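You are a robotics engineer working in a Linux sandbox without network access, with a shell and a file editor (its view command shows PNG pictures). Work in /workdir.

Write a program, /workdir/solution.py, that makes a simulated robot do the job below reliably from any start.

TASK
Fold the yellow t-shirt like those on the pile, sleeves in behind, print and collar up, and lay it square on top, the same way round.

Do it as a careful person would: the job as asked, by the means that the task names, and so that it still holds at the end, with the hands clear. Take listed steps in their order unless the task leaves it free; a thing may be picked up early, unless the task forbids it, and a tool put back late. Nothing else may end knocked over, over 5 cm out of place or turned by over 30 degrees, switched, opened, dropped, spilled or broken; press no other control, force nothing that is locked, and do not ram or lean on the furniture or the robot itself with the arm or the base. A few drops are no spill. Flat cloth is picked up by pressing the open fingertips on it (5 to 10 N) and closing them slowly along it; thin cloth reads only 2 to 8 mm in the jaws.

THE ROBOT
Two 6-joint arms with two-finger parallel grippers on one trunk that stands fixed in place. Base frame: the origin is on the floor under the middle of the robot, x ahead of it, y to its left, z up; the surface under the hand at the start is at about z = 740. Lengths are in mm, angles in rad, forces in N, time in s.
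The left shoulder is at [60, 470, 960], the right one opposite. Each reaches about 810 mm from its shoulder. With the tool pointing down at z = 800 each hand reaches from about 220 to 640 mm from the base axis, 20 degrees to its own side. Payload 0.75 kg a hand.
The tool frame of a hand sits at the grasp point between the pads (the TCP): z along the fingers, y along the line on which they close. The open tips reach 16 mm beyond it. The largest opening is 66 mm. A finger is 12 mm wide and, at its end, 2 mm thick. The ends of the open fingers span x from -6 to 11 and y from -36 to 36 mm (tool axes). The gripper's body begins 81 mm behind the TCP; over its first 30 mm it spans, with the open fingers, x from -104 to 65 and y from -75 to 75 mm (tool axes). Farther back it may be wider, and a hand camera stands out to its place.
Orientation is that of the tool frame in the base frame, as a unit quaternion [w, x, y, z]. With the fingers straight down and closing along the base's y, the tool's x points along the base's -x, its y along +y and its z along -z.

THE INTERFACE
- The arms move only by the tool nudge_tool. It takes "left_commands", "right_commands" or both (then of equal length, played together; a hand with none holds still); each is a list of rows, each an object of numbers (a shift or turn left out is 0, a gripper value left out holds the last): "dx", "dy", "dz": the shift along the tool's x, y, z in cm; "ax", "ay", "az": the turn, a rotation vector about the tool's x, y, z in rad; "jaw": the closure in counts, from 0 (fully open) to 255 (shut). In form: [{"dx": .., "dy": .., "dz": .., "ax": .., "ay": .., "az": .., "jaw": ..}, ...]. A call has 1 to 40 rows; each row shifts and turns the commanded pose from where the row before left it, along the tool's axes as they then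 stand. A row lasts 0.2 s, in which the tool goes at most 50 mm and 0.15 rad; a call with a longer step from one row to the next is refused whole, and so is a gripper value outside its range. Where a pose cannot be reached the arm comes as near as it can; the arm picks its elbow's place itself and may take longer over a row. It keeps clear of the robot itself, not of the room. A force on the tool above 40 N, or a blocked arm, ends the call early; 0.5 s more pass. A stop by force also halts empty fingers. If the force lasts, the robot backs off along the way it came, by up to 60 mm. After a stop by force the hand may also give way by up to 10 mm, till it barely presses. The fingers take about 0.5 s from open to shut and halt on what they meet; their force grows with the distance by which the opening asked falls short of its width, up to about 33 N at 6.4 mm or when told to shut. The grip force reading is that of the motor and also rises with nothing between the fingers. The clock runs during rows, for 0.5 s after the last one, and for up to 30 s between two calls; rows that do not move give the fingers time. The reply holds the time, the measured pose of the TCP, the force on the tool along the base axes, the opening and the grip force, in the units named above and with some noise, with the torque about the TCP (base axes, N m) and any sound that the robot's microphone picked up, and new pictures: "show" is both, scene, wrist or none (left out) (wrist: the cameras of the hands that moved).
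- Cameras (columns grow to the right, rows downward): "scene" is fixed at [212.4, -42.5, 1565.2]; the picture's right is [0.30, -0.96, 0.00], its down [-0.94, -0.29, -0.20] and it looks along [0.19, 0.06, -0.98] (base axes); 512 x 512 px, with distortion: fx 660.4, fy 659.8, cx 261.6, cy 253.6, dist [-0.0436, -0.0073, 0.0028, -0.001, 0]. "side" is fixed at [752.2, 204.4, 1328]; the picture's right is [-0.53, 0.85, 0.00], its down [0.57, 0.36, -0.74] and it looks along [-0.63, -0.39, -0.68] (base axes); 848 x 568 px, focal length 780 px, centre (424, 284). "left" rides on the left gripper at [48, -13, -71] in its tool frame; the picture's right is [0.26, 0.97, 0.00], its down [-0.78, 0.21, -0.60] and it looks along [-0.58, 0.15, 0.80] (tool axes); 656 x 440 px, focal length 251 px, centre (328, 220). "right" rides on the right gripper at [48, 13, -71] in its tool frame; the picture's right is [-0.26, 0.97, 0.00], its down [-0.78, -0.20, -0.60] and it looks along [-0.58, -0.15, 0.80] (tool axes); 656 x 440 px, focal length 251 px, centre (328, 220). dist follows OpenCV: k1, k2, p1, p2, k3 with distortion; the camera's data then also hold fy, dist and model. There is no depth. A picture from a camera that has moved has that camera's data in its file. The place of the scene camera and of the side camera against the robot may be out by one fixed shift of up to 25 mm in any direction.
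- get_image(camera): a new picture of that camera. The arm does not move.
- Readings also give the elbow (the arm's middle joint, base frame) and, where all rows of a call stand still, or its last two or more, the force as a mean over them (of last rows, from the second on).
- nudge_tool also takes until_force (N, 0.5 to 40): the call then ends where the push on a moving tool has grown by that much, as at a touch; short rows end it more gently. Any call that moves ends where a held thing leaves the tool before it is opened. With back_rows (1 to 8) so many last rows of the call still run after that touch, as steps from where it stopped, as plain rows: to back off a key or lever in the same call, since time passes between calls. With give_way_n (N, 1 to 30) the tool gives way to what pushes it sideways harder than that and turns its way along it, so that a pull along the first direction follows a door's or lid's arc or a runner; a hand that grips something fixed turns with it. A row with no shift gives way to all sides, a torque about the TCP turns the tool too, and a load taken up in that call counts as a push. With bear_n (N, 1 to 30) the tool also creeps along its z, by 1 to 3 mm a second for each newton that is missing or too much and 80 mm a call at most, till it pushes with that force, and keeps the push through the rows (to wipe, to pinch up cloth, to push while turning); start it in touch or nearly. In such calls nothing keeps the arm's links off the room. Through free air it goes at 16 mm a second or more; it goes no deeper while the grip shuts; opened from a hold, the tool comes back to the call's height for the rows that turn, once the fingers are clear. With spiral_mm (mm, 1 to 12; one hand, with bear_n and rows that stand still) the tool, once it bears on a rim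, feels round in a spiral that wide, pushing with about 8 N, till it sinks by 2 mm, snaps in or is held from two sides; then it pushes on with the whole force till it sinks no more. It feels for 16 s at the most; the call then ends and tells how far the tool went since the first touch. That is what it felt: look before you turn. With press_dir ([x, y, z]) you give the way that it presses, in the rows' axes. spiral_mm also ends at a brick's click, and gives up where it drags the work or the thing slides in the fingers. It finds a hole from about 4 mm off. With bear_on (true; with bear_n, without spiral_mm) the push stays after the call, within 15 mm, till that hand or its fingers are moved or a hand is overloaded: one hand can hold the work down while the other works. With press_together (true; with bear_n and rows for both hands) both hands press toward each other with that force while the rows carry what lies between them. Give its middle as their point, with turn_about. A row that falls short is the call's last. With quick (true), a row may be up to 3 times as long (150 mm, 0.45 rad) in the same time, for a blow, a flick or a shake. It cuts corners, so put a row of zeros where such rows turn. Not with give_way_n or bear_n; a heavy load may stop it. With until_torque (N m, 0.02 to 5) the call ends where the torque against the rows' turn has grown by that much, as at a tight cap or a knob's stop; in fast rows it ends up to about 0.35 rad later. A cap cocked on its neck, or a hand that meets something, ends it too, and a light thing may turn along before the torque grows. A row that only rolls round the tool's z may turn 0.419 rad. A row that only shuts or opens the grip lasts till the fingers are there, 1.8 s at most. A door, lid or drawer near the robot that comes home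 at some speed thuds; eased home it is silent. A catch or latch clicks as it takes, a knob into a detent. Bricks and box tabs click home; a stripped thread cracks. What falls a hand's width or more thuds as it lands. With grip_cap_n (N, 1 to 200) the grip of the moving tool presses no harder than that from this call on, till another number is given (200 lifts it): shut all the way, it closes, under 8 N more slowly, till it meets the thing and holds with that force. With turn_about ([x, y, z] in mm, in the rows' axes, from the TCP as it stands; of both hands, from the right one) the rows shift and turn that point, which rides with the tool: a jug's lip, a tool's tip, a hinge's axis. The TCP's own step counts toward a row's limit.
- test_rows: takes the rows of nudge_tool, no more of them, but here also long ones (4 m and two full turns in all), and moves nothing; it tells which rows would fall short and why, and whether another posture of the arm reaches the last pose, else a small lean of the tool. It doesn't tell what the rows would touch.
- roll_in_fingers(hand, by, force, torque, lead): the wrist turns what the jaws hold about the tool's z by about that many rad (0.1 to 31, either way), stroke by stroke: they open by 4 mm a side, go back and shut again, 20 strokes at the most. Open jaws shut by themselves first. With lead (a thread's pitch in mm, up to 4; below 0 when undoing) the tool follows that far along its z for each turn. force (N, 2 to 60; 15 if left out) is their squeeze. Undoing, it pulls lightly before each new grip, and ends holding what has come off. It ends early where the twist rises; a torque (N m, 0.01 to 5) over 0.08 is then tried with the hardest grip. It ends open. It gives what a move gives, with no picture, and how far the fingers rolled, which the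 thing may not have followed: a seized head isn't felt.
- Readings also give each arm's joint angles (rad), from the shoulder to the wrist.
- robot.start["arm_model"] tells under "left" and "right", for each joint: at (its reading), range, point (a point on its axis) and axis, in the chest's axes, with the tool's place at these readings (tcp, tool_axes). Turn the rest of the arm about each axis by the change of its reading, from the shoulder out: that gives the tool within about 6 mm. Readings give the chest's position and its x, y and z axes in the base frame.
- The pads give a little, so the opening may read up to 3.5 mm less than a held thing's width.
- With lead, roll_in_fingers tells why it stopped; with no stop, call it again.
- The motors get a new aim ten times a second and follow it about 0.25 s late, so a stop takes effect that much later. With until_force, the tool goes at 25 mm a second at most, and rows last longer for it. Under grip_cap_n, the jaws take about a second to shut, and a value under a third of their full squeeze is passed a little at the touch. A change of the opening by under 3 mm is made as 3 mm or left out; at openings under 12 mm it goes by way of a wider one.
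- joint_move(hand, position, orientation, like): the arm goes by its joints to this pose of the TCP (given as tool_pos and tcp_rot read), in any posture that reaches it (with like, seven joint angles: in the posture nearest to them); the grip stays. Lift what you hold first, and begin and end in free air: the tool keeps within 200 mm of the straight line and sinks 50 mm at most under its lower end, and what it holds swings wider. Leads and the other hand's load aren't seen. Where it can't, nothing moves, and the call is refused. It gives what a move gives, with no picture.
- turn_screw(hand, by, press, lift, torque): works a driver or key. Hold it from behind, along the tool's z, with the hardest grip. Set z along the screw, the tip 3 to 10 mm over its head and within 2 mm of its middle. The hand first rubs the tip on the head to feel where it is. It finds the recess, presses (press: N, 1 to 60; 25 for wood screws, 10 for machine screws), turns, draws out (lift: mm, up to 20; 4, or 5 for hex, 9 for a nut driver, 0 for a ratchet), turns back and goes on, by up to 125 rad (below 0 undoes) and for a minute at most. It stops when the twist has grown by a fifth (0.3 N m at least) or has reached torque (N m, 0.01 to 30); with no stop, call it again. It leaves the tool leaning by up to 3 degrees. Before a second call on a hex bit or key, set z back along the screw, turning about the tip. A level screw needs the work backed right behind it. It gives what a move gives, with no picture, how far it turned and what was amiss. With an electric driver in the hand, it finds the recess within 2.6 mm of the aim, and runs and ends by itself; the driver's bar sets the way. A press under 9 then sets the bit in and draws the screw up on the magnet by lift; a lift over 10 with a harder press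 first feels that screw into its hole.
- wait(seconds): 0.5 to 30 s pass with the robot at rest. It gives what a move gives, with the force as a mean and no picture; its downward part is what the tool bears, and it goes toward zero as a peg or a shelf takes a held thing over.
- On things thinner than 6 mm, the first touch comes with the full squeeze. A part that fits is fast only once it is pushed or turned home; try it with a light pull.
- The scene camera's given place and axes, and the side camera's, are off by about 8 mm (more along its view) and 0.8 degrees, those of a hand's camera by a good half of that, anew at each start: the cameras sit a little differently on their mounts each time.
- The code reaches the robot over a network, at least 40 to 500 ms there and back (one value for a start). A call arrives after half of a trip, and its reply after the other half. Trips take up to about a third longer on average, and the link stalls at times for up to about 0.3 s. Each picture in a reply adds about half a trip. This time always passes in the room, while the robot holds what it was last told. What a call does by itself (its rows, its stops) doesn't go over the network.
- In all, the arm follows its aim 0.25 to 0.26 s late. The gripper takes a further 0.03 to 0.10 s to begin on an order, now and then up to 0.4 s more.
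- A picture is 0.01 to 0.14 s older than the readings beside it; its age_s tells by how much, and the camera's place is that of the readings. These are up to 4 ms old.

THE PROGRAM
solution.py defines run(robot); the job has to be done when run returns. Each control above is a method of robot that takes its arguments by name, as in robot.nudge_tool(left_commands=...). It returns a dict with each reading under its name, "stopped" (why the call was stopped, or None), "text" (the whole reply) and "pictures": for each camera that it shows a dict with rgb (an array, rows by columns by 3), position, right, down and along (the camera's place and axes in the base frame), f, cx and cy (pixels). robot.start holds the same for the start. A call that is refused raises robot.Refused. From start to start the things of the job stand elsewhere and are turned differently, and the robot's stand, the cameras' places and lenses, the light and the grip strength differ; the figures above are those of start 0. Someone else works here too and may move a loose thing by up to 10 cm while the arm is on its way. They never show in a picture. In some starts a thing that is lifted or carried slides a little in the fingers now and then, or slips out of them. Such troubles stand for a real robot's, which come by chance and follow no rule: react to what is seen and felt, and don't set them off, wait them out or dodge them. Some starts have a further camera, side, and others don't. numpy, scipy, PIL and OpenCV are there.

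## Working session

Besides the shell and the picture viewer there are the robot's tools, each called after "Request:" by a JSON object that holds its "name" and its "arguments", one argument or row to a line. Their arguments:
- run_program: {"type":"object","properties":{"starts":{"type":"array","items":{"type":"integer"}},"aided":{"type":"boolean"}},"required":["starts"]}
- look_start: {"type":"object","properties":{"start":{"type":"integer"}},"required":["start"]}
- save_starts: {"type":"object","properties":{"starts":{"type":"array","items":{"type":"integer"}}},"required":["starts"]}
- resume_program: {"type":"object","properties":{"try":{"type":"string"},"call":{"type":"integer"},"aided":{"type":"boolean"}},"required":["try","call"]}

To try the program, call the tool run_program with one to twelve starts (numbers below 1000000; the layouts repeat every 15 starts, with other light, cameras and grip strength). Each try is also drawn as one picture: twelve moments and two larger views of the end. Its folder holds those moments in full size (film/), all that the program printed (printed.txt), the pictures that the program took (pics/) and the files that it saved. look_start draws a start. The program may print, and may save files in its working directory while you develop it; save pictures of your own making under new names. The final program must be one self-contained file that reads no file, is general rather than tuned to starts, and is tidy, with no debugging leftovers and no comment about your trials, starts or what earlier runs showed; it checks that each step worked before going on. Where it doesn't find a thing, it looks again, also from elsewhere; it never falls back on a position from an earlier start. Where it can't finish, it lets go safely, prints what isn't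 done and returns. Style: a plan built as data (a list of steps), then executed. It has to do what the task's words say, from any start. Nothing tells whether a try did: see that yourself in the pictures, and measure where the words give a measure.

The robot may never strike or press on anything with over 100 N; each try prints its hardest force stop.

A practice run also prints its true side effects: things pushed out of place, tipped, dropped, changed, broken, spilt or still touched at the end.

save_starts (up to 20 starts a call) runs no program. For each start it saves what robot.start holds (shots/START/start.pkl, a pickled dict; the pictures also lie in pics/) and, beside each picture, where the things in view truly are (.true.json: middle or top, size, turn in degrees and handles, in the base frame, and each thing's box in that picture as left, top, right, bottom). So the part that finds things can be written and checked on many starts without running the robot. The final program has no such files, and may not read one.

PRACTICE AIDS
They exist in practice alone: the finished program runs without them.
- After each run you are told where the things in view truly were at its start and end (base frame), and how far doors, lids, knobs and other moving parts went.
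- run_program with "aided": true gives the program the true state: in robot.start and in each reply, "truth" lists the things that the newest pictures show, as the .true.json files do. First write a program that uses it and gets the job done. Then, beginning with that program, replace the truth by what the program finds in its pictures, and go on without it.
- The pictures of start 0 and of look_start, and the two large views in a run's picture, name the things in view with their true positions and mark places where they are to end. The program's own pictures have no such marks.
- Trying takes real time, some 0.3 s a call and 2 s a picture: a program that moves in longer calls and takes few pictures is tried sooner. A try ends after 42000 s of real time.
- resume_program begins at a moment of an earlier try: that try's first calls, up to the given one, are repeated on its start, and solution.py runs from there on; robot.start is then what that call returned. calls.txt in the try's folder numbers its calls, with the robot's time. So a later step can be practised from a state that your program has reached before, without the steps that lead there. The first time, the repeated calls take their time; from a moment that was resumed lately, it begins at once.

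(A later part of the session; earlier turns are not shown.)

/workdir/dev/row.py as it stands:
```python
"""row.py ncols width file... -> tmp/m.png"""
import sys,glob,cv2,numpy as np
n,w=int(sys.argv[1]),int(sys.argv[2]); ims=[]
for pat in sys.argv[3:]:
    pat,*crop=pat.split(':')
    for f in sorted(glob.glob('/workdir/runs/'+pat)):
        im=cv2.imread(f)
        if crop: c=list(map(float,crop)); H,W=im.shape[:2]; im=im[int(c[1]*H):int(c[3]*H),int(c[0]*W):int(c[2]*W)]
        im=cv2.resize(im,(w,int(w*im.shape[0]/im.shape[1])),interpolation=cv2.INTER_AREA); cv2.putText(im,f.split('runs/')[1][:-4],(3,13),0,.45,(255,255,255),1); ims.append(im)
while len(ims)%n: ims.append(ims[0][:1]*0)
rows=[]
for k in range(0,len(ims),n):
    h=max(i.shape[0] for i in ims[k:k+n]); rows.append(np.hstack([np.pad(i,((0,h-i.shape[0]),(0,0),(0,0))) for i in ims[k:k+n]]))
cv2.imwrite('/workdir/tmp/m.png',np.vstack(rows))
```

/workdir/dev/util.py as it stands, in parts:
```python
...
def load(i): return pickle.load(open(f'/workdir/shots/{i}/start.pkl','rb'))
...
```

View /workdir/tmp/m.png

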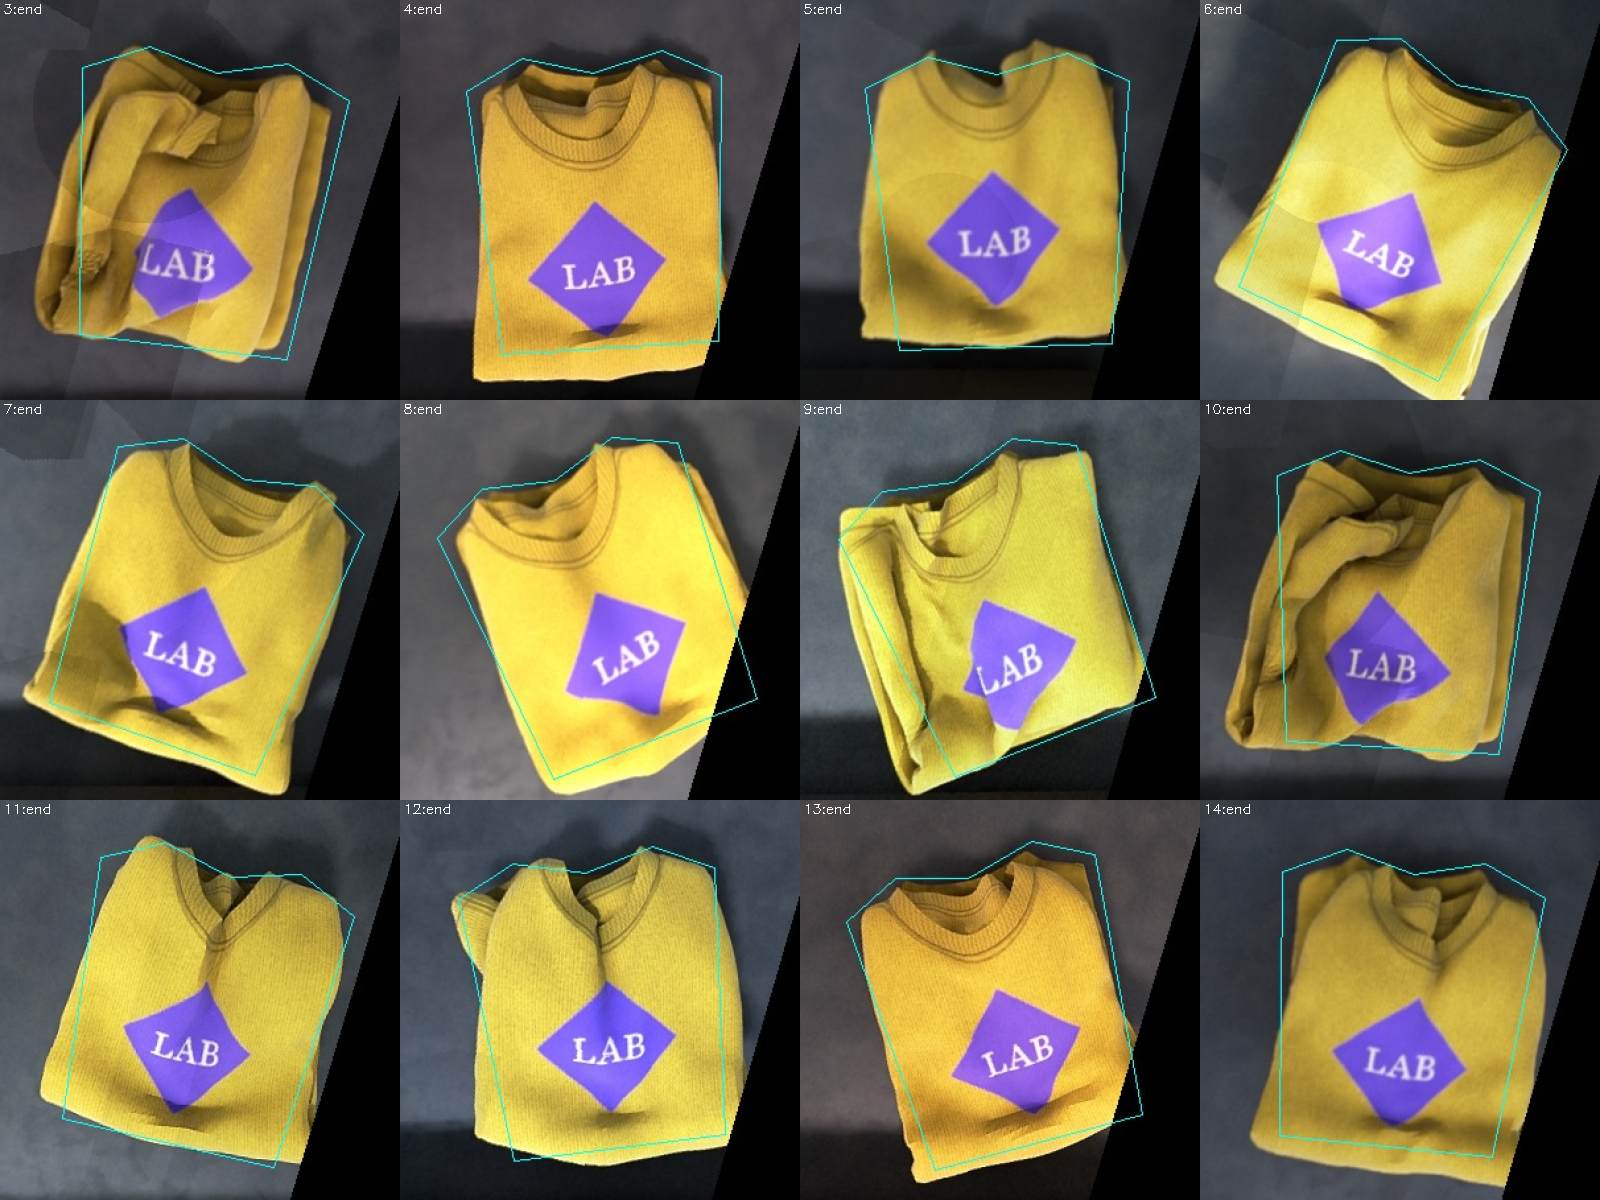

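```bash
cd /workdir && python3 dev/sheet.py 016 low:0.15:0.1:0.85:0.8 3 530 4 5 6 7 8 12 13 11 14; cp tmp/m.png tmp/m1.png;  python3 dev/sheet.py 016 half 6 265; cp tmp/m.png tmp/m2.png; for s in 4 5 6 7 8 12 13; do echo == $s; grep -E "TRUTH (half|F2|end)|^pile|PILETRUTH|pile_in|CHECK half" runs/016_start$s/log.txt | cut -c1-620 | tail -8; done
```

```text
== 4
TRUTH half calls 219 {'centre': [458.0, 15.0, 753.0], 'top_z': 781.0, 'lies_open': 0.26} [[205.0, -20.0, 743.0], [194.0, 38.0, 747.0], [109.0, -50.0, 751.0], [109.0, 47.0, 752.0], [202.0, -7.0, 742.0]]
  pile_in (array([ 353.1, -301.6]), 3.6, 795)
pile [ 353.1 -301.6] 3.6 [222.4 179.2  14.4] 795 Patch(middle=array([ 315.9, -300.7]), area=np.float64(4720.0))
PILETRUTH [([351.0, -304.0, 792.0], -88.0), ([364.0, -303.0, 771.0], -87.0), ([357.0, -300.0, 750.0], -89.0)]
TRUTH F2 calls 265 {'centre': [343.0, -300.0, 819.0], 'top_z': 862.0, 'lies_open': 0.2} [[186.0, 13.0, 818.0], [190.0, -27.0, 813.0], [117.0, 52.0, 823.0], [113.0, -39.0, 813.0], [204.0, 3.0, 816.0]]
  pile_in (array([ 334.5, -300.4]), 2.5, 828)
TRUTH end calls 289 {'centre': [317.0, -303.0, 817.0], 'top_z': 843.0, 'lies_open': 0.25} [[172.0, 18.0, 816.0], [172.0, -32.0, 811.0], [96.0, 52.0, 819.0], [91.0, -41.0, 813.0], [179.0, 5.0, 805.0]]
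PILETRUTH [([351.0, -304.0, 792.0], -88.0), ([364.0, -303.0, 771.0], -87.0), ([357.0, -300.0, 750.0], -89.0)]
== 5
TRUTH half calls 225 {'centre': [473.0, 12.0, 752.0], 'top_z': 783.0, 'lies_open': 0.28} [[212.0, -0.0, 745.0], [181.0, 75.0, 750.0], [104.0, -33.0, 751.0], [116.0, 40.0, 750.0], [210.0, -0.0, 742.0]]
  pile_in (array([ 320.1, -475.5]), 1.8, 795)
pile [ 320.1 -475.5] 1.8 [220.6 180.3  19.9] 795 Patch(middle=array([ 283.3, -473.5]), area=np.float64(4812.0))
PILETRUTH [([323.0, -476.0, 792.0], -89.0), ([336.0, -476.0, 771.0], -88.0), ([328.0, -472.0, 750.0], -90.0)]
TRUTH F2 calls 270 {'centre': [321.0, -470.0, 821.0], 'top_z': 872.0, 'lies_open': 0.2} [[191.0, 5.0, 811.0], [189.0, -14.0, 827.0], [114.0, 42.0, 823.0], [123.0, -26.0, 811.0], [194.0, -4.0, 809.0]]
  pile_in (array([ 322.7, -468.8]), 3.0, 825)
TRUTH end calls 294 {'centre': [313.0, -471.0, 818.0], 'top_z': 856.0, 'lies_open': 0.26} [[192.0, 7.0, 810.0], [192.0, -17.0, 823.0], [115.0, 45.0, 822.0], [123.0, -27.0, 812.0], [196.0, 1.0, 804.0]]
PILETRUTH [([323.0, -476.0, 792.0], -89.0), ([336.0, -476.0, 771.0], -88.0), ([328.0, -472.0, 750.0], -90.0)]
== 6
TRUTH half calls 222 {'centre': [469.0, 16.0, 752.0], 'top_z': 780.0, 'lies_open': 0.27} [[202.0, -10.0, 745.0], [196.0, 42.0, 747.0], [115.0, -27.0, 750.0], [109.0, 45.0, 754.0], [202.0, -1.0, 742.0]]
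  pile_in (array([ 436. , -527.1]), -25.4, 795)
pile [ 436.  -527.1] -25.4 [222.5 180.2  13.1] 795 Patch(middle=array([ 402.8, -509.4]), area=np.float64(4236.0))
PILETRUTH [([437.0, -528.0, 792.0], -115.0), ([443.0, -531.0, 771.0], -114.0), ([440.0, -522.0, 750.0], -117.0)]
TRUTH F2 calls 268 {'centre': [426.0, -523.0, 821.0], 'top_z': 864.0, 'lies_open': 0.21} [[187.0, 54.0, 804.0], [182.0, -51.0, 809.0], [122.0, 26.0, 824.0], [105.0, -48.0, 819.0], [199.0, -3.0, 804.0]]
  pile_in (array([ 429.2, -527.3]), -29.5, 825)
TRUTH end calls 292 {'centre': [415.0, -520.0, 818.0], 'top_z': 845.0, 'lies_open': 0.27} [[187.0, 54.0, 805.0], [181.0, -52.0, 808.0], [119.0, 25.0, 823.0], [104.0, -48.0, 819.0], [199.0, -3.0, 804.0]]
PILETRUTH [([437.0, -528.0, 792.0], -115.0), ([443.0, -531.0, 771.0], -114.0), ([440.0, -522.0, 750.0], -117.0)]
== 7
TRUTH half calls 224 {'centre': [470.0, 10.0, 751.0], 'top_z': 780.0, 'lies_open': 0.28} [[200.0, -20.0, 748.0], [191.0, 11.0, 744.0], [118.0, -37.0, 752.0], [122.0, 36.0, 752.0], [210.0, -9.0, 742.0]]
  pile_in (array([ 334.4, -368.9]), -19.5, 795)
pile [ 334.4 -368.9] -19.5 [222.6 181.   15.8] 795 Patch(middle=array([ 299.7, -353.7]), area=np.float64(4756.0))
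PILETRUTH [([334.0, -373.0, 792.0], -111.0), ([342.0, -379.0, 771.0], -110.0), ([337.0, -370.0, 750.0], -113.0)]
TRUTH F2 calls 269 {'centre': [323.0, -366.0, 821.0], 'top_z': 871.0, 'lies_open': 0.21} [[185.0, 23.0, 808.0], [178.0, -40.0, 821.0], [115.0, 32.0, 824.0], [114.0, -41.0, 827.0], [201.0, -8.0, 804.0]]
  pile_in (array([ 330.7, -365.8]), -19.8, 828)
TRUTH end calls 293 {'centre': [314.0, -364.0, 818.0], 'top_z': 857.0, 'lies_open': 0.26} [[185.0, 23.0, 808.0], [177.0, -40.0, 821.0], [114.0, 32.0, 824.0], [112.0, -40.0, 827.0], [201.0, -8.0, 804.0]]
PILETRUTH [([334.0, -373.0, 792.0], -111.0), ([342.0, -379.0, 771.0], -110.0), ([337.0, -370.0, 750.0], -113.0)]
== 8
TRUTH half calls 225 {'centre': [475.0, 3.0, 752.0], 'top_z': 779.0, 'lies_open': 0.27} [[214.0, -19.0, 743.0], [195.0, 52.0, 754.0], [116.0, -45.0, 751.0], [118.0, 42.0, 751.0], [207.0, -5.0, 742.0]]
  pile_in (array([ 462.3, -329.7]), 21.5, 795)
pile [ 462.3 -329.7] 21.5 [224.1 180.8  15.3] 795 Patch(middle=array([ 428.2, -341.3]), area=np.float64(4288.0))
PILETRUTH [([465.0, -332.0, 792.0], -69.0), ([476.0, -333.0, 771.0], -68.0), ([469.0, -328.0, 750.0], -70.0)]
TRUTH F2 calls 271 {'centre': [452.0, -341.0, 820.0], 'top_z': 867.0, 'lies_open': 0.23} [[204.0, 62.0, 810.0], [188.0, -70.0, 804.0], [108.0, 37.0, 830.0], [109.0, -48.0, 809.0], [195.0, 8.0, 804.0]]
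  pile_in (array([ 456.7, -339.6]), 23.8, 825)
TRUTH end calls 295 {'centre': [442.0, -346.0, 817.0], 'top_z': 845.0, 'lies_open': 0.28} [[204.0, 61.0, 811.0], [189.0, -69.0, 806.0], [107.0, 36.0, 829.0], [106.0, -48.0, 809.0], [198.0, 8.0, 804.0]]
PILETRUTH [([465.0, -332.0, 792.0], -69.0), ([476.0, -333.0, 771.0], -68.0), ([469.0, -328.0, 750.0], -70.0)]
== 12
TRUTH half calls 257 {'centre': [465.0, 12.0, 752.0], 'top_z': 784.0, 'lies_open': 0.28} [[206.0, -7.0, 744.0], [169.0, 71.0, 749.0], [129.0, -34.0, 750.0], [123.0, 36.0, 750.0], [213.0, -8.0, 742.0]]
  pile_in (array([ 353.4, -346.6]), 7.2, 795)
pile [ 353.4 -346.6] 7.2 [223.3 178.7  17. ] 795 Patch(middle=array([ 316.7, -348.6]), area=np.float64(4928.0))
PILETRUTH [([352.0, -350.0, 792.0], -84.0), ([365.0, -345.0, 771.0], -83.0), ([358.0, -342.0, 750.0], -86.0)]
TRUTH F2 calls 302 {'centre': [340.0, -352.0, 820.0], 'top_z': 858.0, 'lies_open': 0.23} [[201.0, 95.0, 805.0], [173.0, -47.0, 817.0], [119.0, 18.0, 833.0], [104.0, -42.0, 816.0], [191.0, 5.0, 804.0]]
  pile_in (array([ 347.7, -351.3]), 5.3, 831)
TRUTH end calls 326 {'centre': [334.0, -355.0, 818.0], 'top_z': 854.0, 'lies_open': 0.27} [[201.0, 96.0, 804.0], [174.0, -49.0, 817.0], [118.0, 18.0, 833.0], [104.0, -43.0, 817.0], [192.0, 5.0, 804.0]]
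PILETRUTH [([352.0, -350.0, 792.0], -84.0), ([365.0, -345.0, 771.0], -83.0), ([358.0, -342.0, 750.0], -86.0)]
== 13
TRUTH half calls 298 {'centre': [467.0, 19.0, 753.0], 'top_z': 776.0, 'lies_open': 0.26} [[213.0, 3.0, 746.0], [172.0, 81.0, 751.0], [100.0, 57.0, 745.0], [114.0, 52.0, 757.0], [204.0, 9.0, 742.0]]
  pile_in (array([ 353. , -329.3]), 14.9, 795)
pile [ 353.  -329.3] 14.9 [221.3 178.8  16.4] 795 Patch(middle=array([ 316.9, -335.8]), area=np.float64(4516.0))
PILETRUTH [([359.0, -326.0, 792.0], -75.0), ([371.0, -323.0, 771.0], -74.0), ([364.0, -318.0, 750.0], -77.0)]
TRUTH F2 calls 343 {'centre': [347.0, -326.0, 822.0], 'top_z': 864.0, 'lies_open': 0.19} [[206.0, 45.0, 813.0], [180.0, -28.0, 825.0], [113.0, -39.0, 833.0], [112.0, -39.0, 815.0], [199.0, 3.0, 804.0]]
  pile_in (array([ 344. , -327.6]), 16.5, 828)
TRUTH end calls 367 {'centre': [338.0, -329.0, 819.0], 'top_z': 846.0, 'lies_open': 0.24} [[203.0, 46.0, 811.0], [178.0, -29.0, 824.0], [109.0, -40.0, 832.0], [111.0, -40.0, 817.0], [201.0, 3.0, 805.0]]
PILETRUTH [([359.0, -326.0, 792.0], -75.0), ([371.0, -323.0, 771.0], -74.0), ([364.0, -318.0, 750.0], -77.0)]
```

View /workdir/tmp/m1.png

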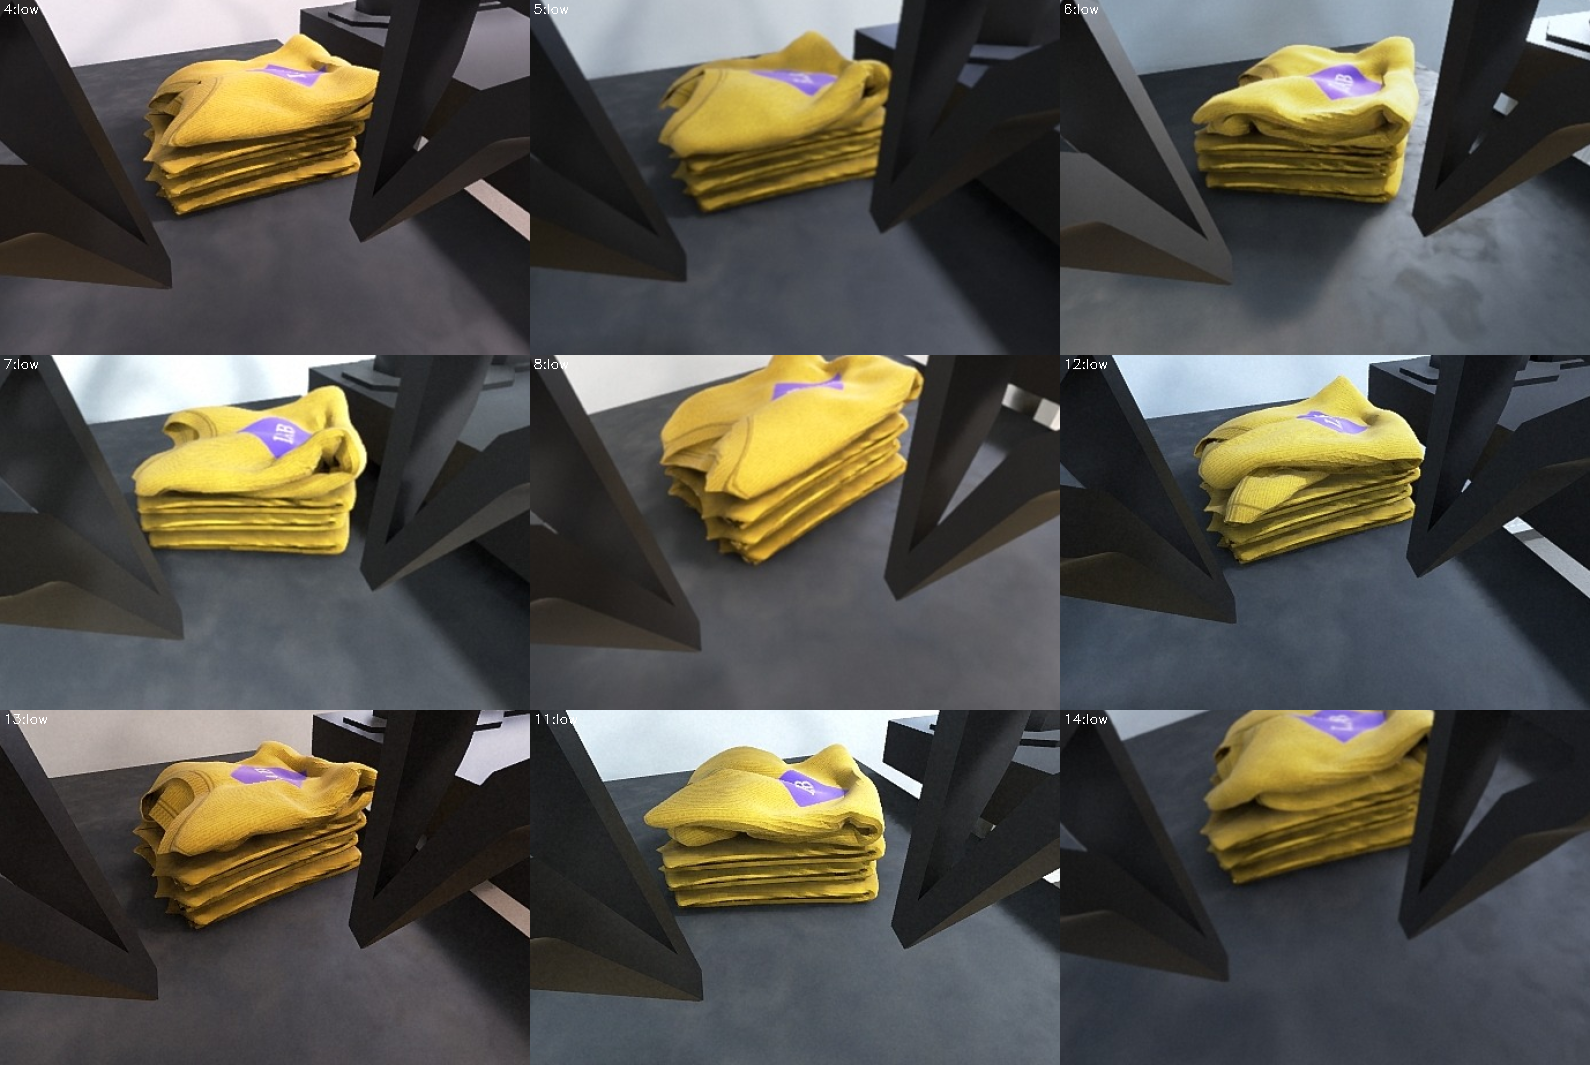

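View /workdir/tmp/m2.png

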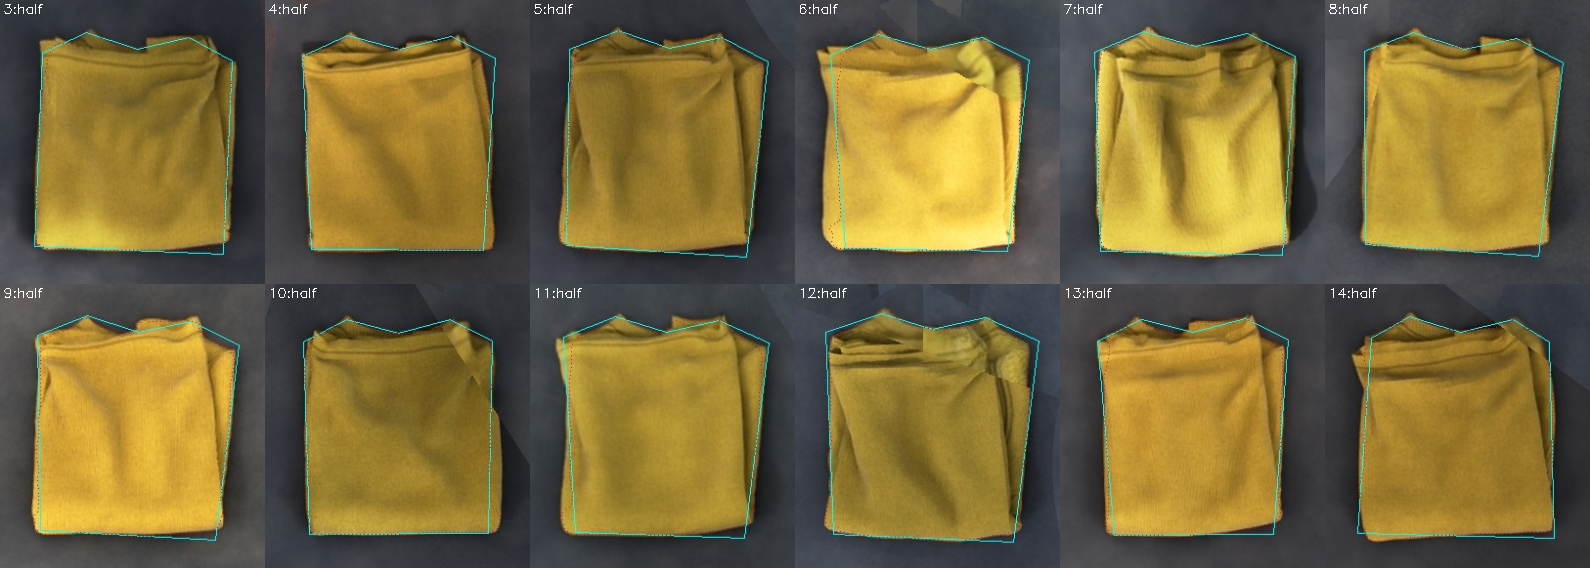

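```bash
cd /workdir && ls runs/016_start*/s*Fup_side.jpg; python3 dev/row.py 4 400 '016_start[4678]/s*Fup_side.jpg' '016_start12/s*Fup_side.jpg' '016_start13/s*Fup_side.jpg' '016_start[4678]/s*F2_side.jpg' '016_start12/s*F2_side.jpg' '016_start13/s*F2_side.jpg'; cp tmp/m.png tmp/m1.png; grep -A40 "STEP end" runs/016_start6/log.txt | cut -c1-200 | grep -v TRUTH | head -40; python3 - <<'E'
import pickle
s=pickle.load(open('/workdir/shots/0/start.pkl','rb'))
print(s['arm_model']['right']['range'])
E
```

```text
runs/016_start10/s07_Fup_side.jpg
runs/016_start11/s09_Fup_side.jpg
runs/016_start12/s09_Fup_side.jpg
runs/016_start13/s11_Fup_side.jpg
runs/016_start14/s07_Fup_side.jpg
runs/016_start3/s07_Fup_side.jpg
runs/016_start4/s07_Fup_side.jpg
runs/016_start5/s07_Fup_side.jpg
runs/016_start6/s07_Fup_side.jpg
runs/016_start7/s07_Fup_side.jpg
runs/016_start8/s07_Fup_side.jpg
runs/016_start9/s07_Fup_side.jpg
STEP end
  box [219.3 184.6  18.9]
end local [-2.7  0.1] 0.0
#242 t=322 w=8696 press>settle>move r [403.4  17.5 767.5 -90.8  10.5   0. ] e[3.2 5.  4.5] Fz2.1 o65.9
#243 t=323 w=8713 press>settle>move r [398.9  12.9 759.5 -91.3  10.   -0.6] e[2.  5.6 0.9] Fz1.0 o65.9
#244 t=325 w=8734 press>settle>move r [399.3   9.9 756.1 -91.2   9.6  -0.5] e[ 1.   3.1 -6. ] Fz-1.2 o65.9
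#245 t=326 w=8751 press>settle>move r [401.7  12.7 767.8 -91.4  10.1   0. ] e[ 2.5  3.3 -1.1] Fz0.1 o65.9
#246 t=327 w=8758 press>shift>move r [402.3  14.3 761.4 -91.5  10.4   0.5] e[3.1 4.8 3.5] Fz1.8 o65.9
#247 t=328 w=8774 pinch>press>hold r [401.6  12.7 750.4 -91.3  10.1   0.1] e[-0.1  3.2  7. ] Fz3.2 o65.9
#248 t=330 w=8790 pinch>press>hold r [401.8  13.2 746.7 -91.2  10.1   0.1] e[-0.6  3.7  7. ] Fz10.0 o65.9
#249 t=332 w=8844 lay_on_pile>grab>pinch r [426.2  18.1 747.3 -91.4  10.4   0.6] e[-0.   9.1  7. ] Fz8.3 o7.0
#250 t=334 w=8882 follow>follow>move r [436.5   7.4 782.4 -88.6  18.4  -0.5] e[  0.3   1.6 -17.9] Fz-2.2 o7.0
#251 t=336 w=8911 follow>follow>move r [442.8   5.2 842.3 -81.5  17.    0.7] e[ -0.9  -0.9 -22.9] Fz-4.1 o7.0
#252 t=338 w=8972 follow>follow>move r [448.4 -76.7 981.9 -44.1   3.9   3.6] e[  3.4   4.8 -13.2] Fz3.1 o7.0
#253 t=340 w=9008 follow>follow>move r [ 437.3 -152.5  996.5  -27.    -0.5   -0.6] e[ 3.1  4.5 -9.9] Fz0.9 o7.0
#254 t=345 w=9136 follow>follow>move r [ 423.7 -584.7  995.9   18.2   -0.5    1.1] e[-3.2  4.6 -7.1] Fz-3.0 o6.6
#256 t=348 w=9178 follow>follow>move r [ 558.1 -624.1 1002.    63.3    1.5    0.7] e[-2.8  0.3 -8.2] Fz-4.6 o6.6
#257 t=348 w=9191 follow>follow>move r [ 559.5 -620.8 1001.6   63.8    1.4    0.7] e[-1.  -0.6 -9.8] Fz-2.0 o6.6
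  patch Patch(middle=array([ 401.8, -508.4]), area=np.float64(4068.0))
#259 t=350 w=9217 follow>follow>move r [ 560.5 -583.4  987.7   64.4   -1.     1.2] e[  1.8   0.9 -15.2] Fz-0.2 o6.6
#260 t=350 w=9232 follow>follow>move r [ 557.5 -582.7  989.3   64.5   -1.6    1.4] e[  1.6   3.  -19. ] Fz-1.8 o6.6
#261 t=352 w=9255 follow>follow>move r [ 536.1 -577.7  944.5   64.2   -1.1    1.2] e[  1.1   0.1 -13.7] Fz0.8 o6.6
#262 t=353 w=9285 follow>follow>move r [ 474.  -543.1  898.7   64.6   -0.8    1.1] e[  1.2   2.1 -10.5] Fz-0.7 o6.6
#263 t=354 w=9313 follow>follow>move r [ 411.4 -514.7  854.8   64.5   -0.4    1. ] e[ 1.4  2.8 -7.5] Fz-1.4 o6.6
#264 t=356 w=9357 follow>follow>move r [ 363.3 -490.6  820.3   64.3    0.5    0.8] e[ 5.   3.1 -3.1] Fz-0.2 o7.0
#265 t=357 w=9409 follow>follow>move r [ 381.7 -497.6  813.2   64.5   -0.1    1. ] e[-2.8 10.6 -1.9] Fz6.7 o6.6
#266 t=358 w=9435 follow>follow>move r [ 390.1 -503.1  812.6   64.7   -0.     1.2] e[-2.2 12.5 -1.3] Fz9.2 o6.6
#269 t=360 w=9494 lay_on_pile>g>let_go r [ 363.5 -496.7  813.3   64.5    0.2    0.7] e[ 2.8  3.9 -3.6] Fz-1.3 o23.4
#270 t=361 w=9522 g>let_go>move r [ 356.1 -495.2  857.8   64.5   -0.9    1. ] e[-4.6  5.4 -9.1] Fz-3.5 o23.0
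  patch Patch(middle=array([ 416. , -512.5]), area=np.float64(5152.0))
  patch Patch(middle=array([ 400.2, -511.3]), area=np.float64(4072.0))
  box [208.9 188.2 -26.5]
  pile_in (array([ 429.2, -527.3]), -29.5, 825)
CHECK end True (array([485.6,  10.7]), -1.2) [219.3 184.6  18.9]
#296 t=406 w=9587 free>hold l [ 330.6  329.3 1018.2  -44.7   -0.    -0.7] e[ 0.6 -0.7 -1.8] Fz-0.2 o65.9
#297 t=407 w=9588 free>move l [ 330.6  329.3 1018.2  -44.7   -0.    -0.7] e[ 0.6 -0.7 -1.8] Fz-0.5 o65.9
#298 t=408 w=9589 free>hold r [ 468.7 -288.4  856.8  -90.1    0.6  -11.3] e[2.7 3.8 1.8] Fz1.8 o65.9
#299 t=409 w=9591 free>move r [ 462.5 -291.7  886.9  -90.3   -1.2  -12.5] e[ -3.5   0.5 -13.1] Fz-4.0 o65.9
[[-3.05433, 3.05433], [-1.81514, 1.22173], [0.0, 0.0], [0.03491, 3.10669], [-3.05433, 3.05433], [-1.8326, 2.19911], [-3.05433, 3.05433]]
```

View /workdir/tmp/m1.png

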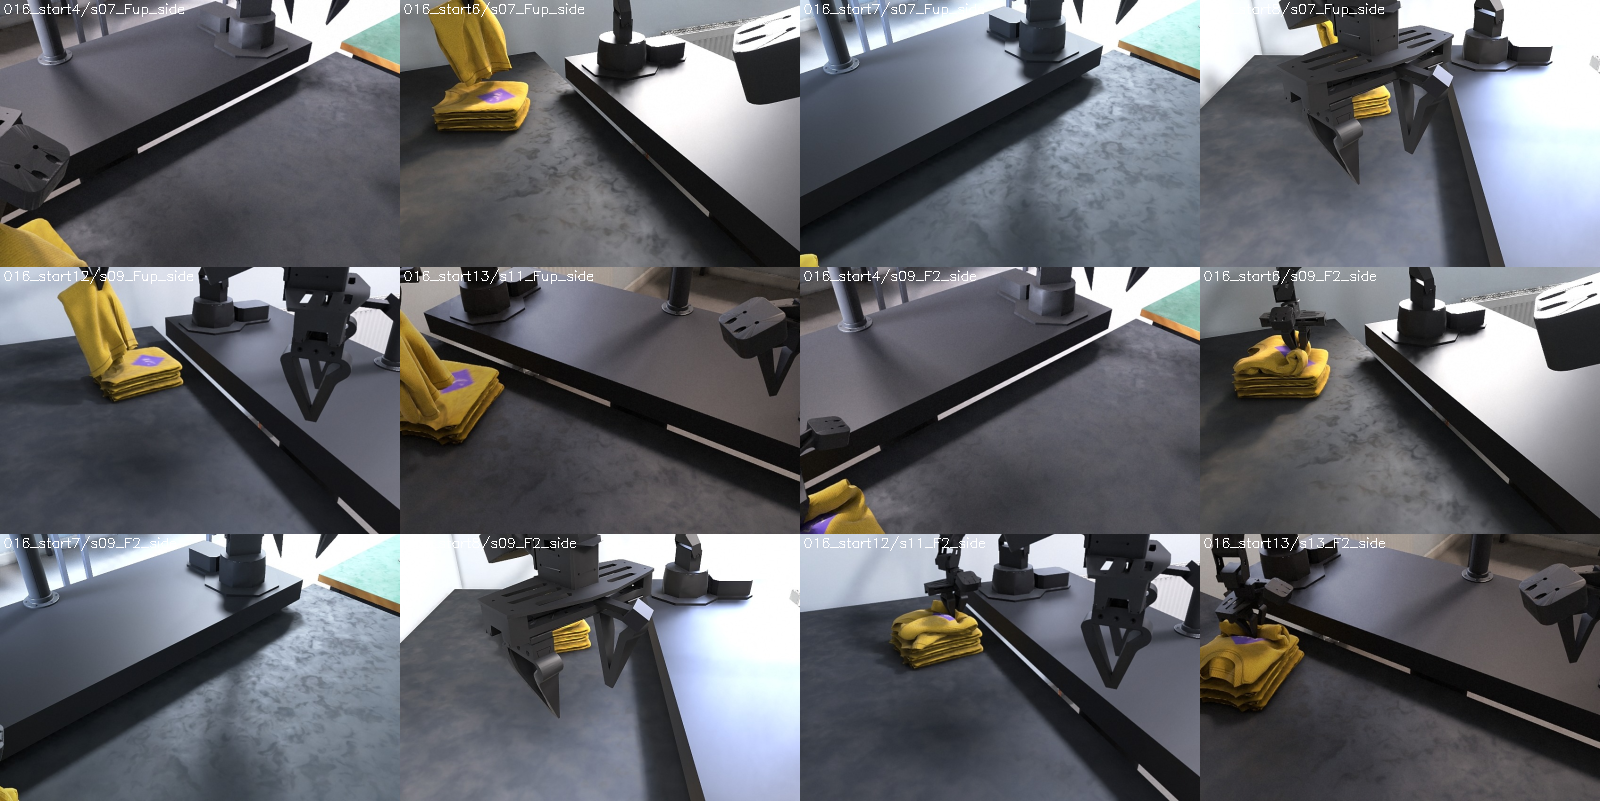

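```bash
cd /workdir && python3 dev/row.py 3 500 '016_start6/s*Fup_side.jpg:0.02:0:0.42:0.55' '016_start6/s*F2_side.jpg:0.02:0:0.42:0.55' '016_start6/s*last_side.jpg:0.02:0:0.42:0.55' '016_start12/s*Fup_side.jpg:0.12:0:0.52:0.58' '016_start12/s*F2_side.jpg:0.12:0:0.52:0.58' '016_start12/s*last_side.jpg:0.12:0:0.52:0.58'; cp tmp/m.png tmp/m1.png;  python3 dev/sheet.py 016 foldB 4 400
```

```text
(no output)
```

View /workdir/tmp/m1.png

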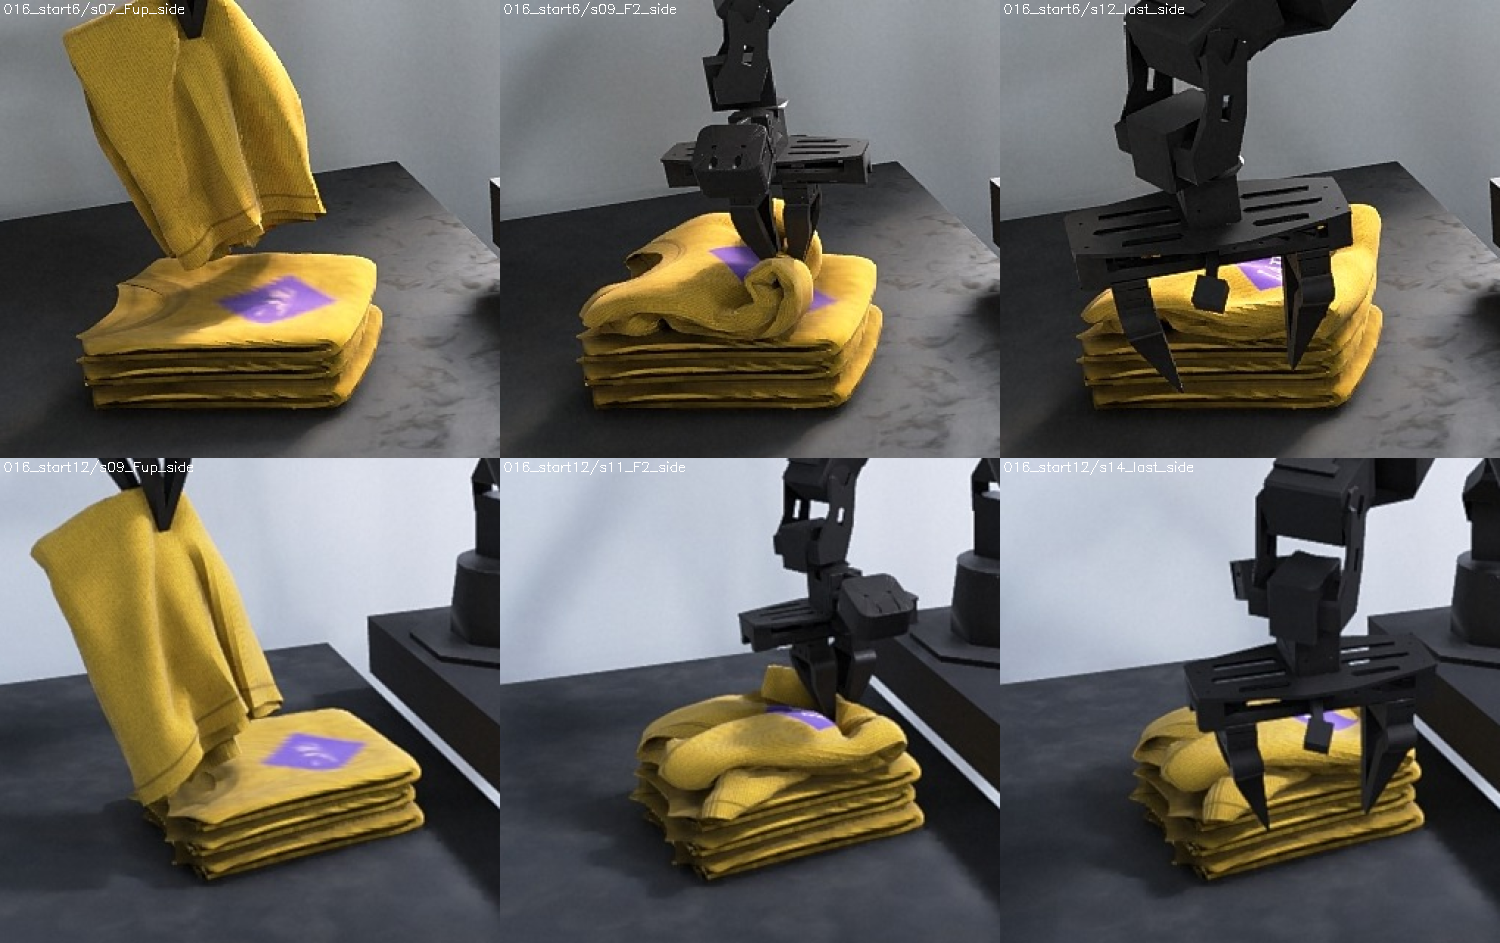

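View /workdir/tmp/m.png

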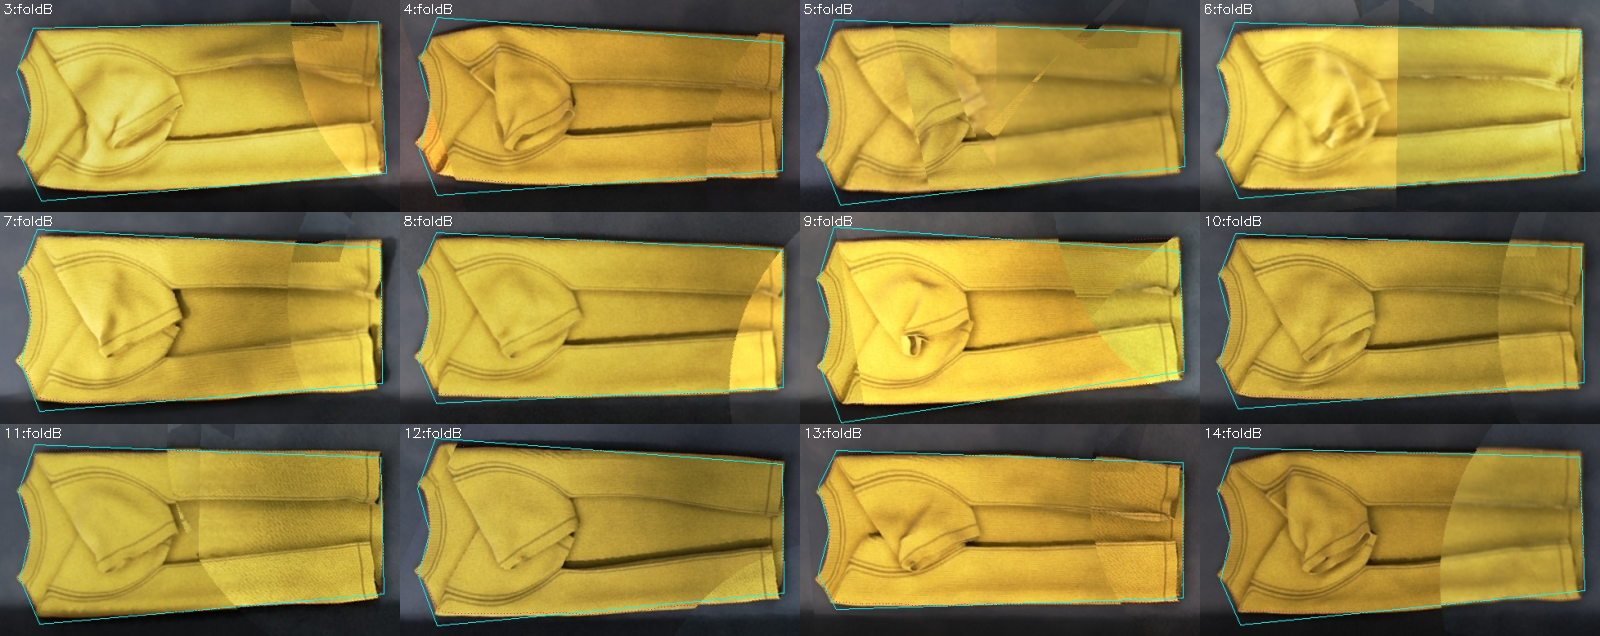

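```bash
cd /workdir && for s in 3 4 5 6 7 8 9 10 11 12 13 14; do echo -n "$s: "; grep -E "^TRUTH" runs/016_start$s/log.txt | sed -E "s/TRUTH (\w+) .*top_z': ([0-9]+).*/\1 \2/" | tr '\n' ' '; echo; done; grep -B8 -A3 "STEP" runs/016_start11/log.txt | grep -A0 nothing; awk '/STEP half/{c++} c==1' runs/016_start11/log.txt | cut -c1-230 | head -18; echo; awk '/STEP half/{c++} c==1' runs/016_start12/log.txt | cut -c1-230 | head -24
```

```text
3: turned 747 foldA 768 slid 764 foldB 768 back 766 half 774 F2 864 end 861 
4: turned 750 foldA 768 slid 762 foldB 775 back 773 half 781 F2 862 end 843 
5: turned 747 foldA 768 slid 766 foldB 766 back 765 half 783 F2 872 end 856 
6: turned 747 foldA 767 slid 763 foldB 768 back 765 half 780 F2 864 end 845 
7: turned 749 foldA 765 slid 763 foldB 766 back 765 half 780 F2 871 end 857 
8: turned 748 foldA 768 slid 760 foldB 762 back 764 half 779 F2 867 end 845 
9: turned 749 foldA 767 slid 761 foldB 771 back 763 half 779 F2 869 end 862 
10: turned 747 foldA 765 slid 762 foldB 767 back 766 half 775 F2 870 end 865 
11: turned 747 foldA 763 slid 759 foldB 765 back 764 half 764 back 764 half 782 F2 862 end 849 
12: turned 751 foldA 764 slid 760 foldB 760 slid 760 foldB 762 back 762 half 784 F2 858 end 854 
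13: turned 747 foldA 775 turned 775 foldA 775 turned 775 foldA 764 slid 763 foldB 769 back 769 half 776 F2 864 end 846 
14: turned 747 foldA 763 slid 762 foldB 774 back 775 half 781 F2 862 end 849 
STEP half
half local [10.5  7. ] -5.6
half local [-2.6  1.8] -4.5
#195 t=283 w=8420 press>settle>move l [284.2  85.9 768.7 -92.5   6.6 -24.2] e[-7.5  2.3 10.7] Fz2.9 o31.9 | r [284.9 -63.7 762.7  89.    8.5  23.8] e[-2.2  1.1  4.7] Fz2.9 o31.9
#196 t=285 w=8429 press>settle>move l [293.5  81.5 759.7 -91.9   7.4 -24.6] e[-5.8 -0.6 12.9] Fz3.4 o31.9 | r [287.9 -63.1 757.   88.8   8.5  24. ] e[-1.5  3.1  3.8] Fz2.5 o31.9
#197 t=286 w=8441 press>settle>move l [290.6  85.3 756.2 -92.6   7.1 -23.9] e[-6.8  1.1 11.1] Fz1.8 o31.9
#198 t=287 w=8449 press>shift>move l [291.5  84.7 747.  -92.6   7.1 -24. ] e[-6.   0.5 12.8] Fz12.4 o32.5 | r [288.1 -63.4 747.   88.8   8.6  23.9] e[-1.2  2.7  4.7] Fz3.2 o31.9
#199 t=289 w=8465 pinch>press>hold l [291.5  84.8 747.  -92.6   7.1 -24. ] e[-5.1 -2.   7. ] Fz4.1 o32.2 | r [289.3 -62.5 746.1  88.8   8.6  24.1] e[-0.6  2.2  7. ] Fz18.0 o32.5
#200 t=290 w=8482 pinch>press>hold l [292.1  84.8 747.1 -92.5   7.1 -24.1] e[-4.5 -2.1  7. ] Fz12.9 o32.5 | r [289.3 -63.2 745.8  88.8   8.6  23.9] e[-0.6  1.4  7. ] Fz2.0 o32.2
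#201 t=291 w=8499 pinch>press>hold l [291.4  84.7 747.  -92.4   7.1 -24. ] e[-5.2 -2.1  7. ] Fz3.6 o32.2 | r [289.6 -62.3 745.6  88.8   8.6  24.1] e[-0.3  2.2  7. ] Fz15.8 o32.2
#202 t=293 w=8519 pinch>press>hold l [292.1  84.8 747.2 -92.4   7.1 -24. ] e[-4.5 -2.1  7. ] Fz14.3 o32.5 | r [289.4 -62.7 745.4  88.8   8.6  23.9] e[-0.6  1.7  7. ] Fz3.7 o32.2
#203 t=294 w=8534 attempt>free>hold l [292.1  84.8 747.2 -92.4   7.1 -24. ] e[-4.5 -2.1  7. ] Fz13.6 o32.5
#204 t=297 w=8571 attempt>free>move l [290.5  86.6 890.4 -92.2   6.6 -23.1] e[-6.1 -0.4 -9.6] Fz-4.6 o31.9
#205 t=298 w=8587 attempt>free>hold r [289.8 -62.5 745.5  88.9   8.7  24. ] e[-0.2  1.9  7.1] Fz0.7 o31.9
#206 t=301 w=8602 attempt>free>move r [285.5 -67.3 895.1  89.1   8.   23.1] e[-4.5 -2.9 -4.9] Fz-3.7 o31.9
  box None
  box [454.6 181.2  -2.4]
CHECK half False (array([506.3,  18.8]), 3.4) [454.6 181.2  -2.4]

STEP half
half local [12.8  7.9] -6.9
half local [-3.2  1.6] -6.0
#233 t=389 w=8766 press>settle>move l [280.   79.8 770.5 -92.1   6.6 -24.2] e[-8.2  5.1 12.5] Fz2.8 o31.7 | r [276.7 -63.1 762.8  89.5   8.   23.8] e[-6.7 -0.   4.8] Fz3.1 o32.0
#234 t=391 w=8785 press>settle>move l [288.8  73.8 758.  -92.3   7.5 -24.2] e[-7.5  3.3 13.1] Fz3.2 o31.7 | r [285.3 -63.3 756.1  89.1   8.3  23.7] e[-4.8 -0.1  3. ] Fz2.0 o32.0
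#235 t=393 w=8805 press>settle>move r [282.6 -62.8 757.1  88.8   8.4  23.9] e[-5.6 -0.   2. ] Fz2.0 o32.0
#236 t=394 w=8820 press>shift>move l [287.9  73.3 747.4 -92.3   7.  -24.5] e[-8.4  2.8 13.6] Fz4.3 o31.7 | r [283.4 -62.2 746.8  88.5   8.5  23.9] e[-4.8  0.7  2.7] Fz3.1 o32.0
#237 t=396 w=8838 pinch>press>hold l [288.4  73.2 747.6 -92.5   7.  -24.6] e[-6.9 -0.4  7. ] Fz12.0 o32.2 | r [284.4 -61.8 746.2  88.7   8.6  24. ] e[-4.6 -1.1  7. ] Fz13.3 o32.2
#238 t=403 w=8927 fold_in_half>grab>pinch l [293.2  67.6 746.6 -92.    8.  -25. ] e[-2.3 -5.5  7. ] Fz9.5 o3.5 | r [287.4 -55.5 746.4  88.4   9.   24.7] e[-1.6  5.3  7. ] Fz9.6 o5.1
#239 t=405 w=8956 follow>follow>move l [238.4  71.3 867.7 -92.    0.1 -25.6] e[-1.7 -4.  -3.9] Fz-2.3 o3.2 | r [234.6 -70.  868.2  88.9   0.9  24. ] e[-0.2  2.4 -3.2] Fz-2.7 o4.6
#240 t=406 w=8974 follow>follow>move l [223.6  72.3 882.2 -91.7  -0.4 -24.7] e[-3.9 -0.6 -8.3] Fz-4.3 o3.2 | r [219.7 -70.4 883.7  88.7   0.7  23.6] e[-1.7  0.1 -6. ] Fz-3.6 o4.6
#241 t=407 w=8998 follow>follow>move l [305.6  74.8 917.1 -92.2  -0.1 -25.4] e[-5.9 -1.5  0.2] Fz-0.5 o3.2 | r [299.1 -61.9 914.   88.7   0.9  23.7] e[-5.5 -0.7 -0.4] Fz-0.8 o4.6
#242 t=409 w=9030 follow>follow>move l [469.9  88.8 874.8 -91.7  -0.9 -25.5] e[-7.  -2.6 -3.7] Fz0.8 o3.2 | r [465.  -46.8 875.6  88.7   0.4  23.7] e[-6.8 -0.4 -3.4] Fz-0.1 o4.6
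#243 t=412 w=9067 follow>follow>move l [544.9  91.7 769.3 -92.   -1.1 -25.5] e[-9.1 -7.1 -3. ] Fz2.6 o3.2 | r [541.1 -34.4 768.   89.1   2.8  26.5] e[-8.2  5.8 -3.8] Fz2.9 o4.6
#244 t=413 w=9087 follow>follow>move l [547.9  94.8 769.7 -92.1  -0.9 -25.8] e[-8.4 -8.6 -1.9] Fz1.6 o3.2 | r [545.1 -38.  767.9  88.9   3.1  26.7] e[-5.6  8.4 -4.3] Fz0.1 o4.6
#245 t=414 w=9116 fold_in_half>g>let_go l [563.5  98.7 771.4 -92.4  -1.1 -25.8] e[-8.6 -6.1 -3.2] Fz2.2 o21.4 | r [559.  -38.7 771.6  88.9   3.2  26.7] e[-7.7  6.3 -3.6] Fz1.9 o21.6
#246 t=416 w=9137 g>let_go>move l [565.5 110.7 805.  -91.7  -0.  -26.6] e[ -6.6  -4.9 -17.1] Fz-2.6 o21.4 | r [558.1 -51.8 806.3  88.5   5.4  28.5] e[ -6.8   4.4 -16.1] Fz-1.7 o21.6
  box [228.5 200.8  16.9]
CHECK half True (array([477.3,  12.3]), -2.4) [228.5 200.8  16.9]
TRUTH half calls 257 {'centre': [465.0, 12.0, 752.0], 'top_z': 784.0, 'lies_open': 0.28} [[206.0, -7.0, 744.0], [169.0, 71.0, 749.0], [129.0, -34.0, 750.0], [123.0, 36.0, 750.0], [213.0, -8.0, 742.0]]
STEP pile2
  patch Patch(middle=array([ 315.2, -348.2]), area=np.float64(4804.0))
  patch Patch(middle=array([ 316.7, -348.6]), area=np.float64(4928.0))
  box [223.3 178.7  17. ]
```

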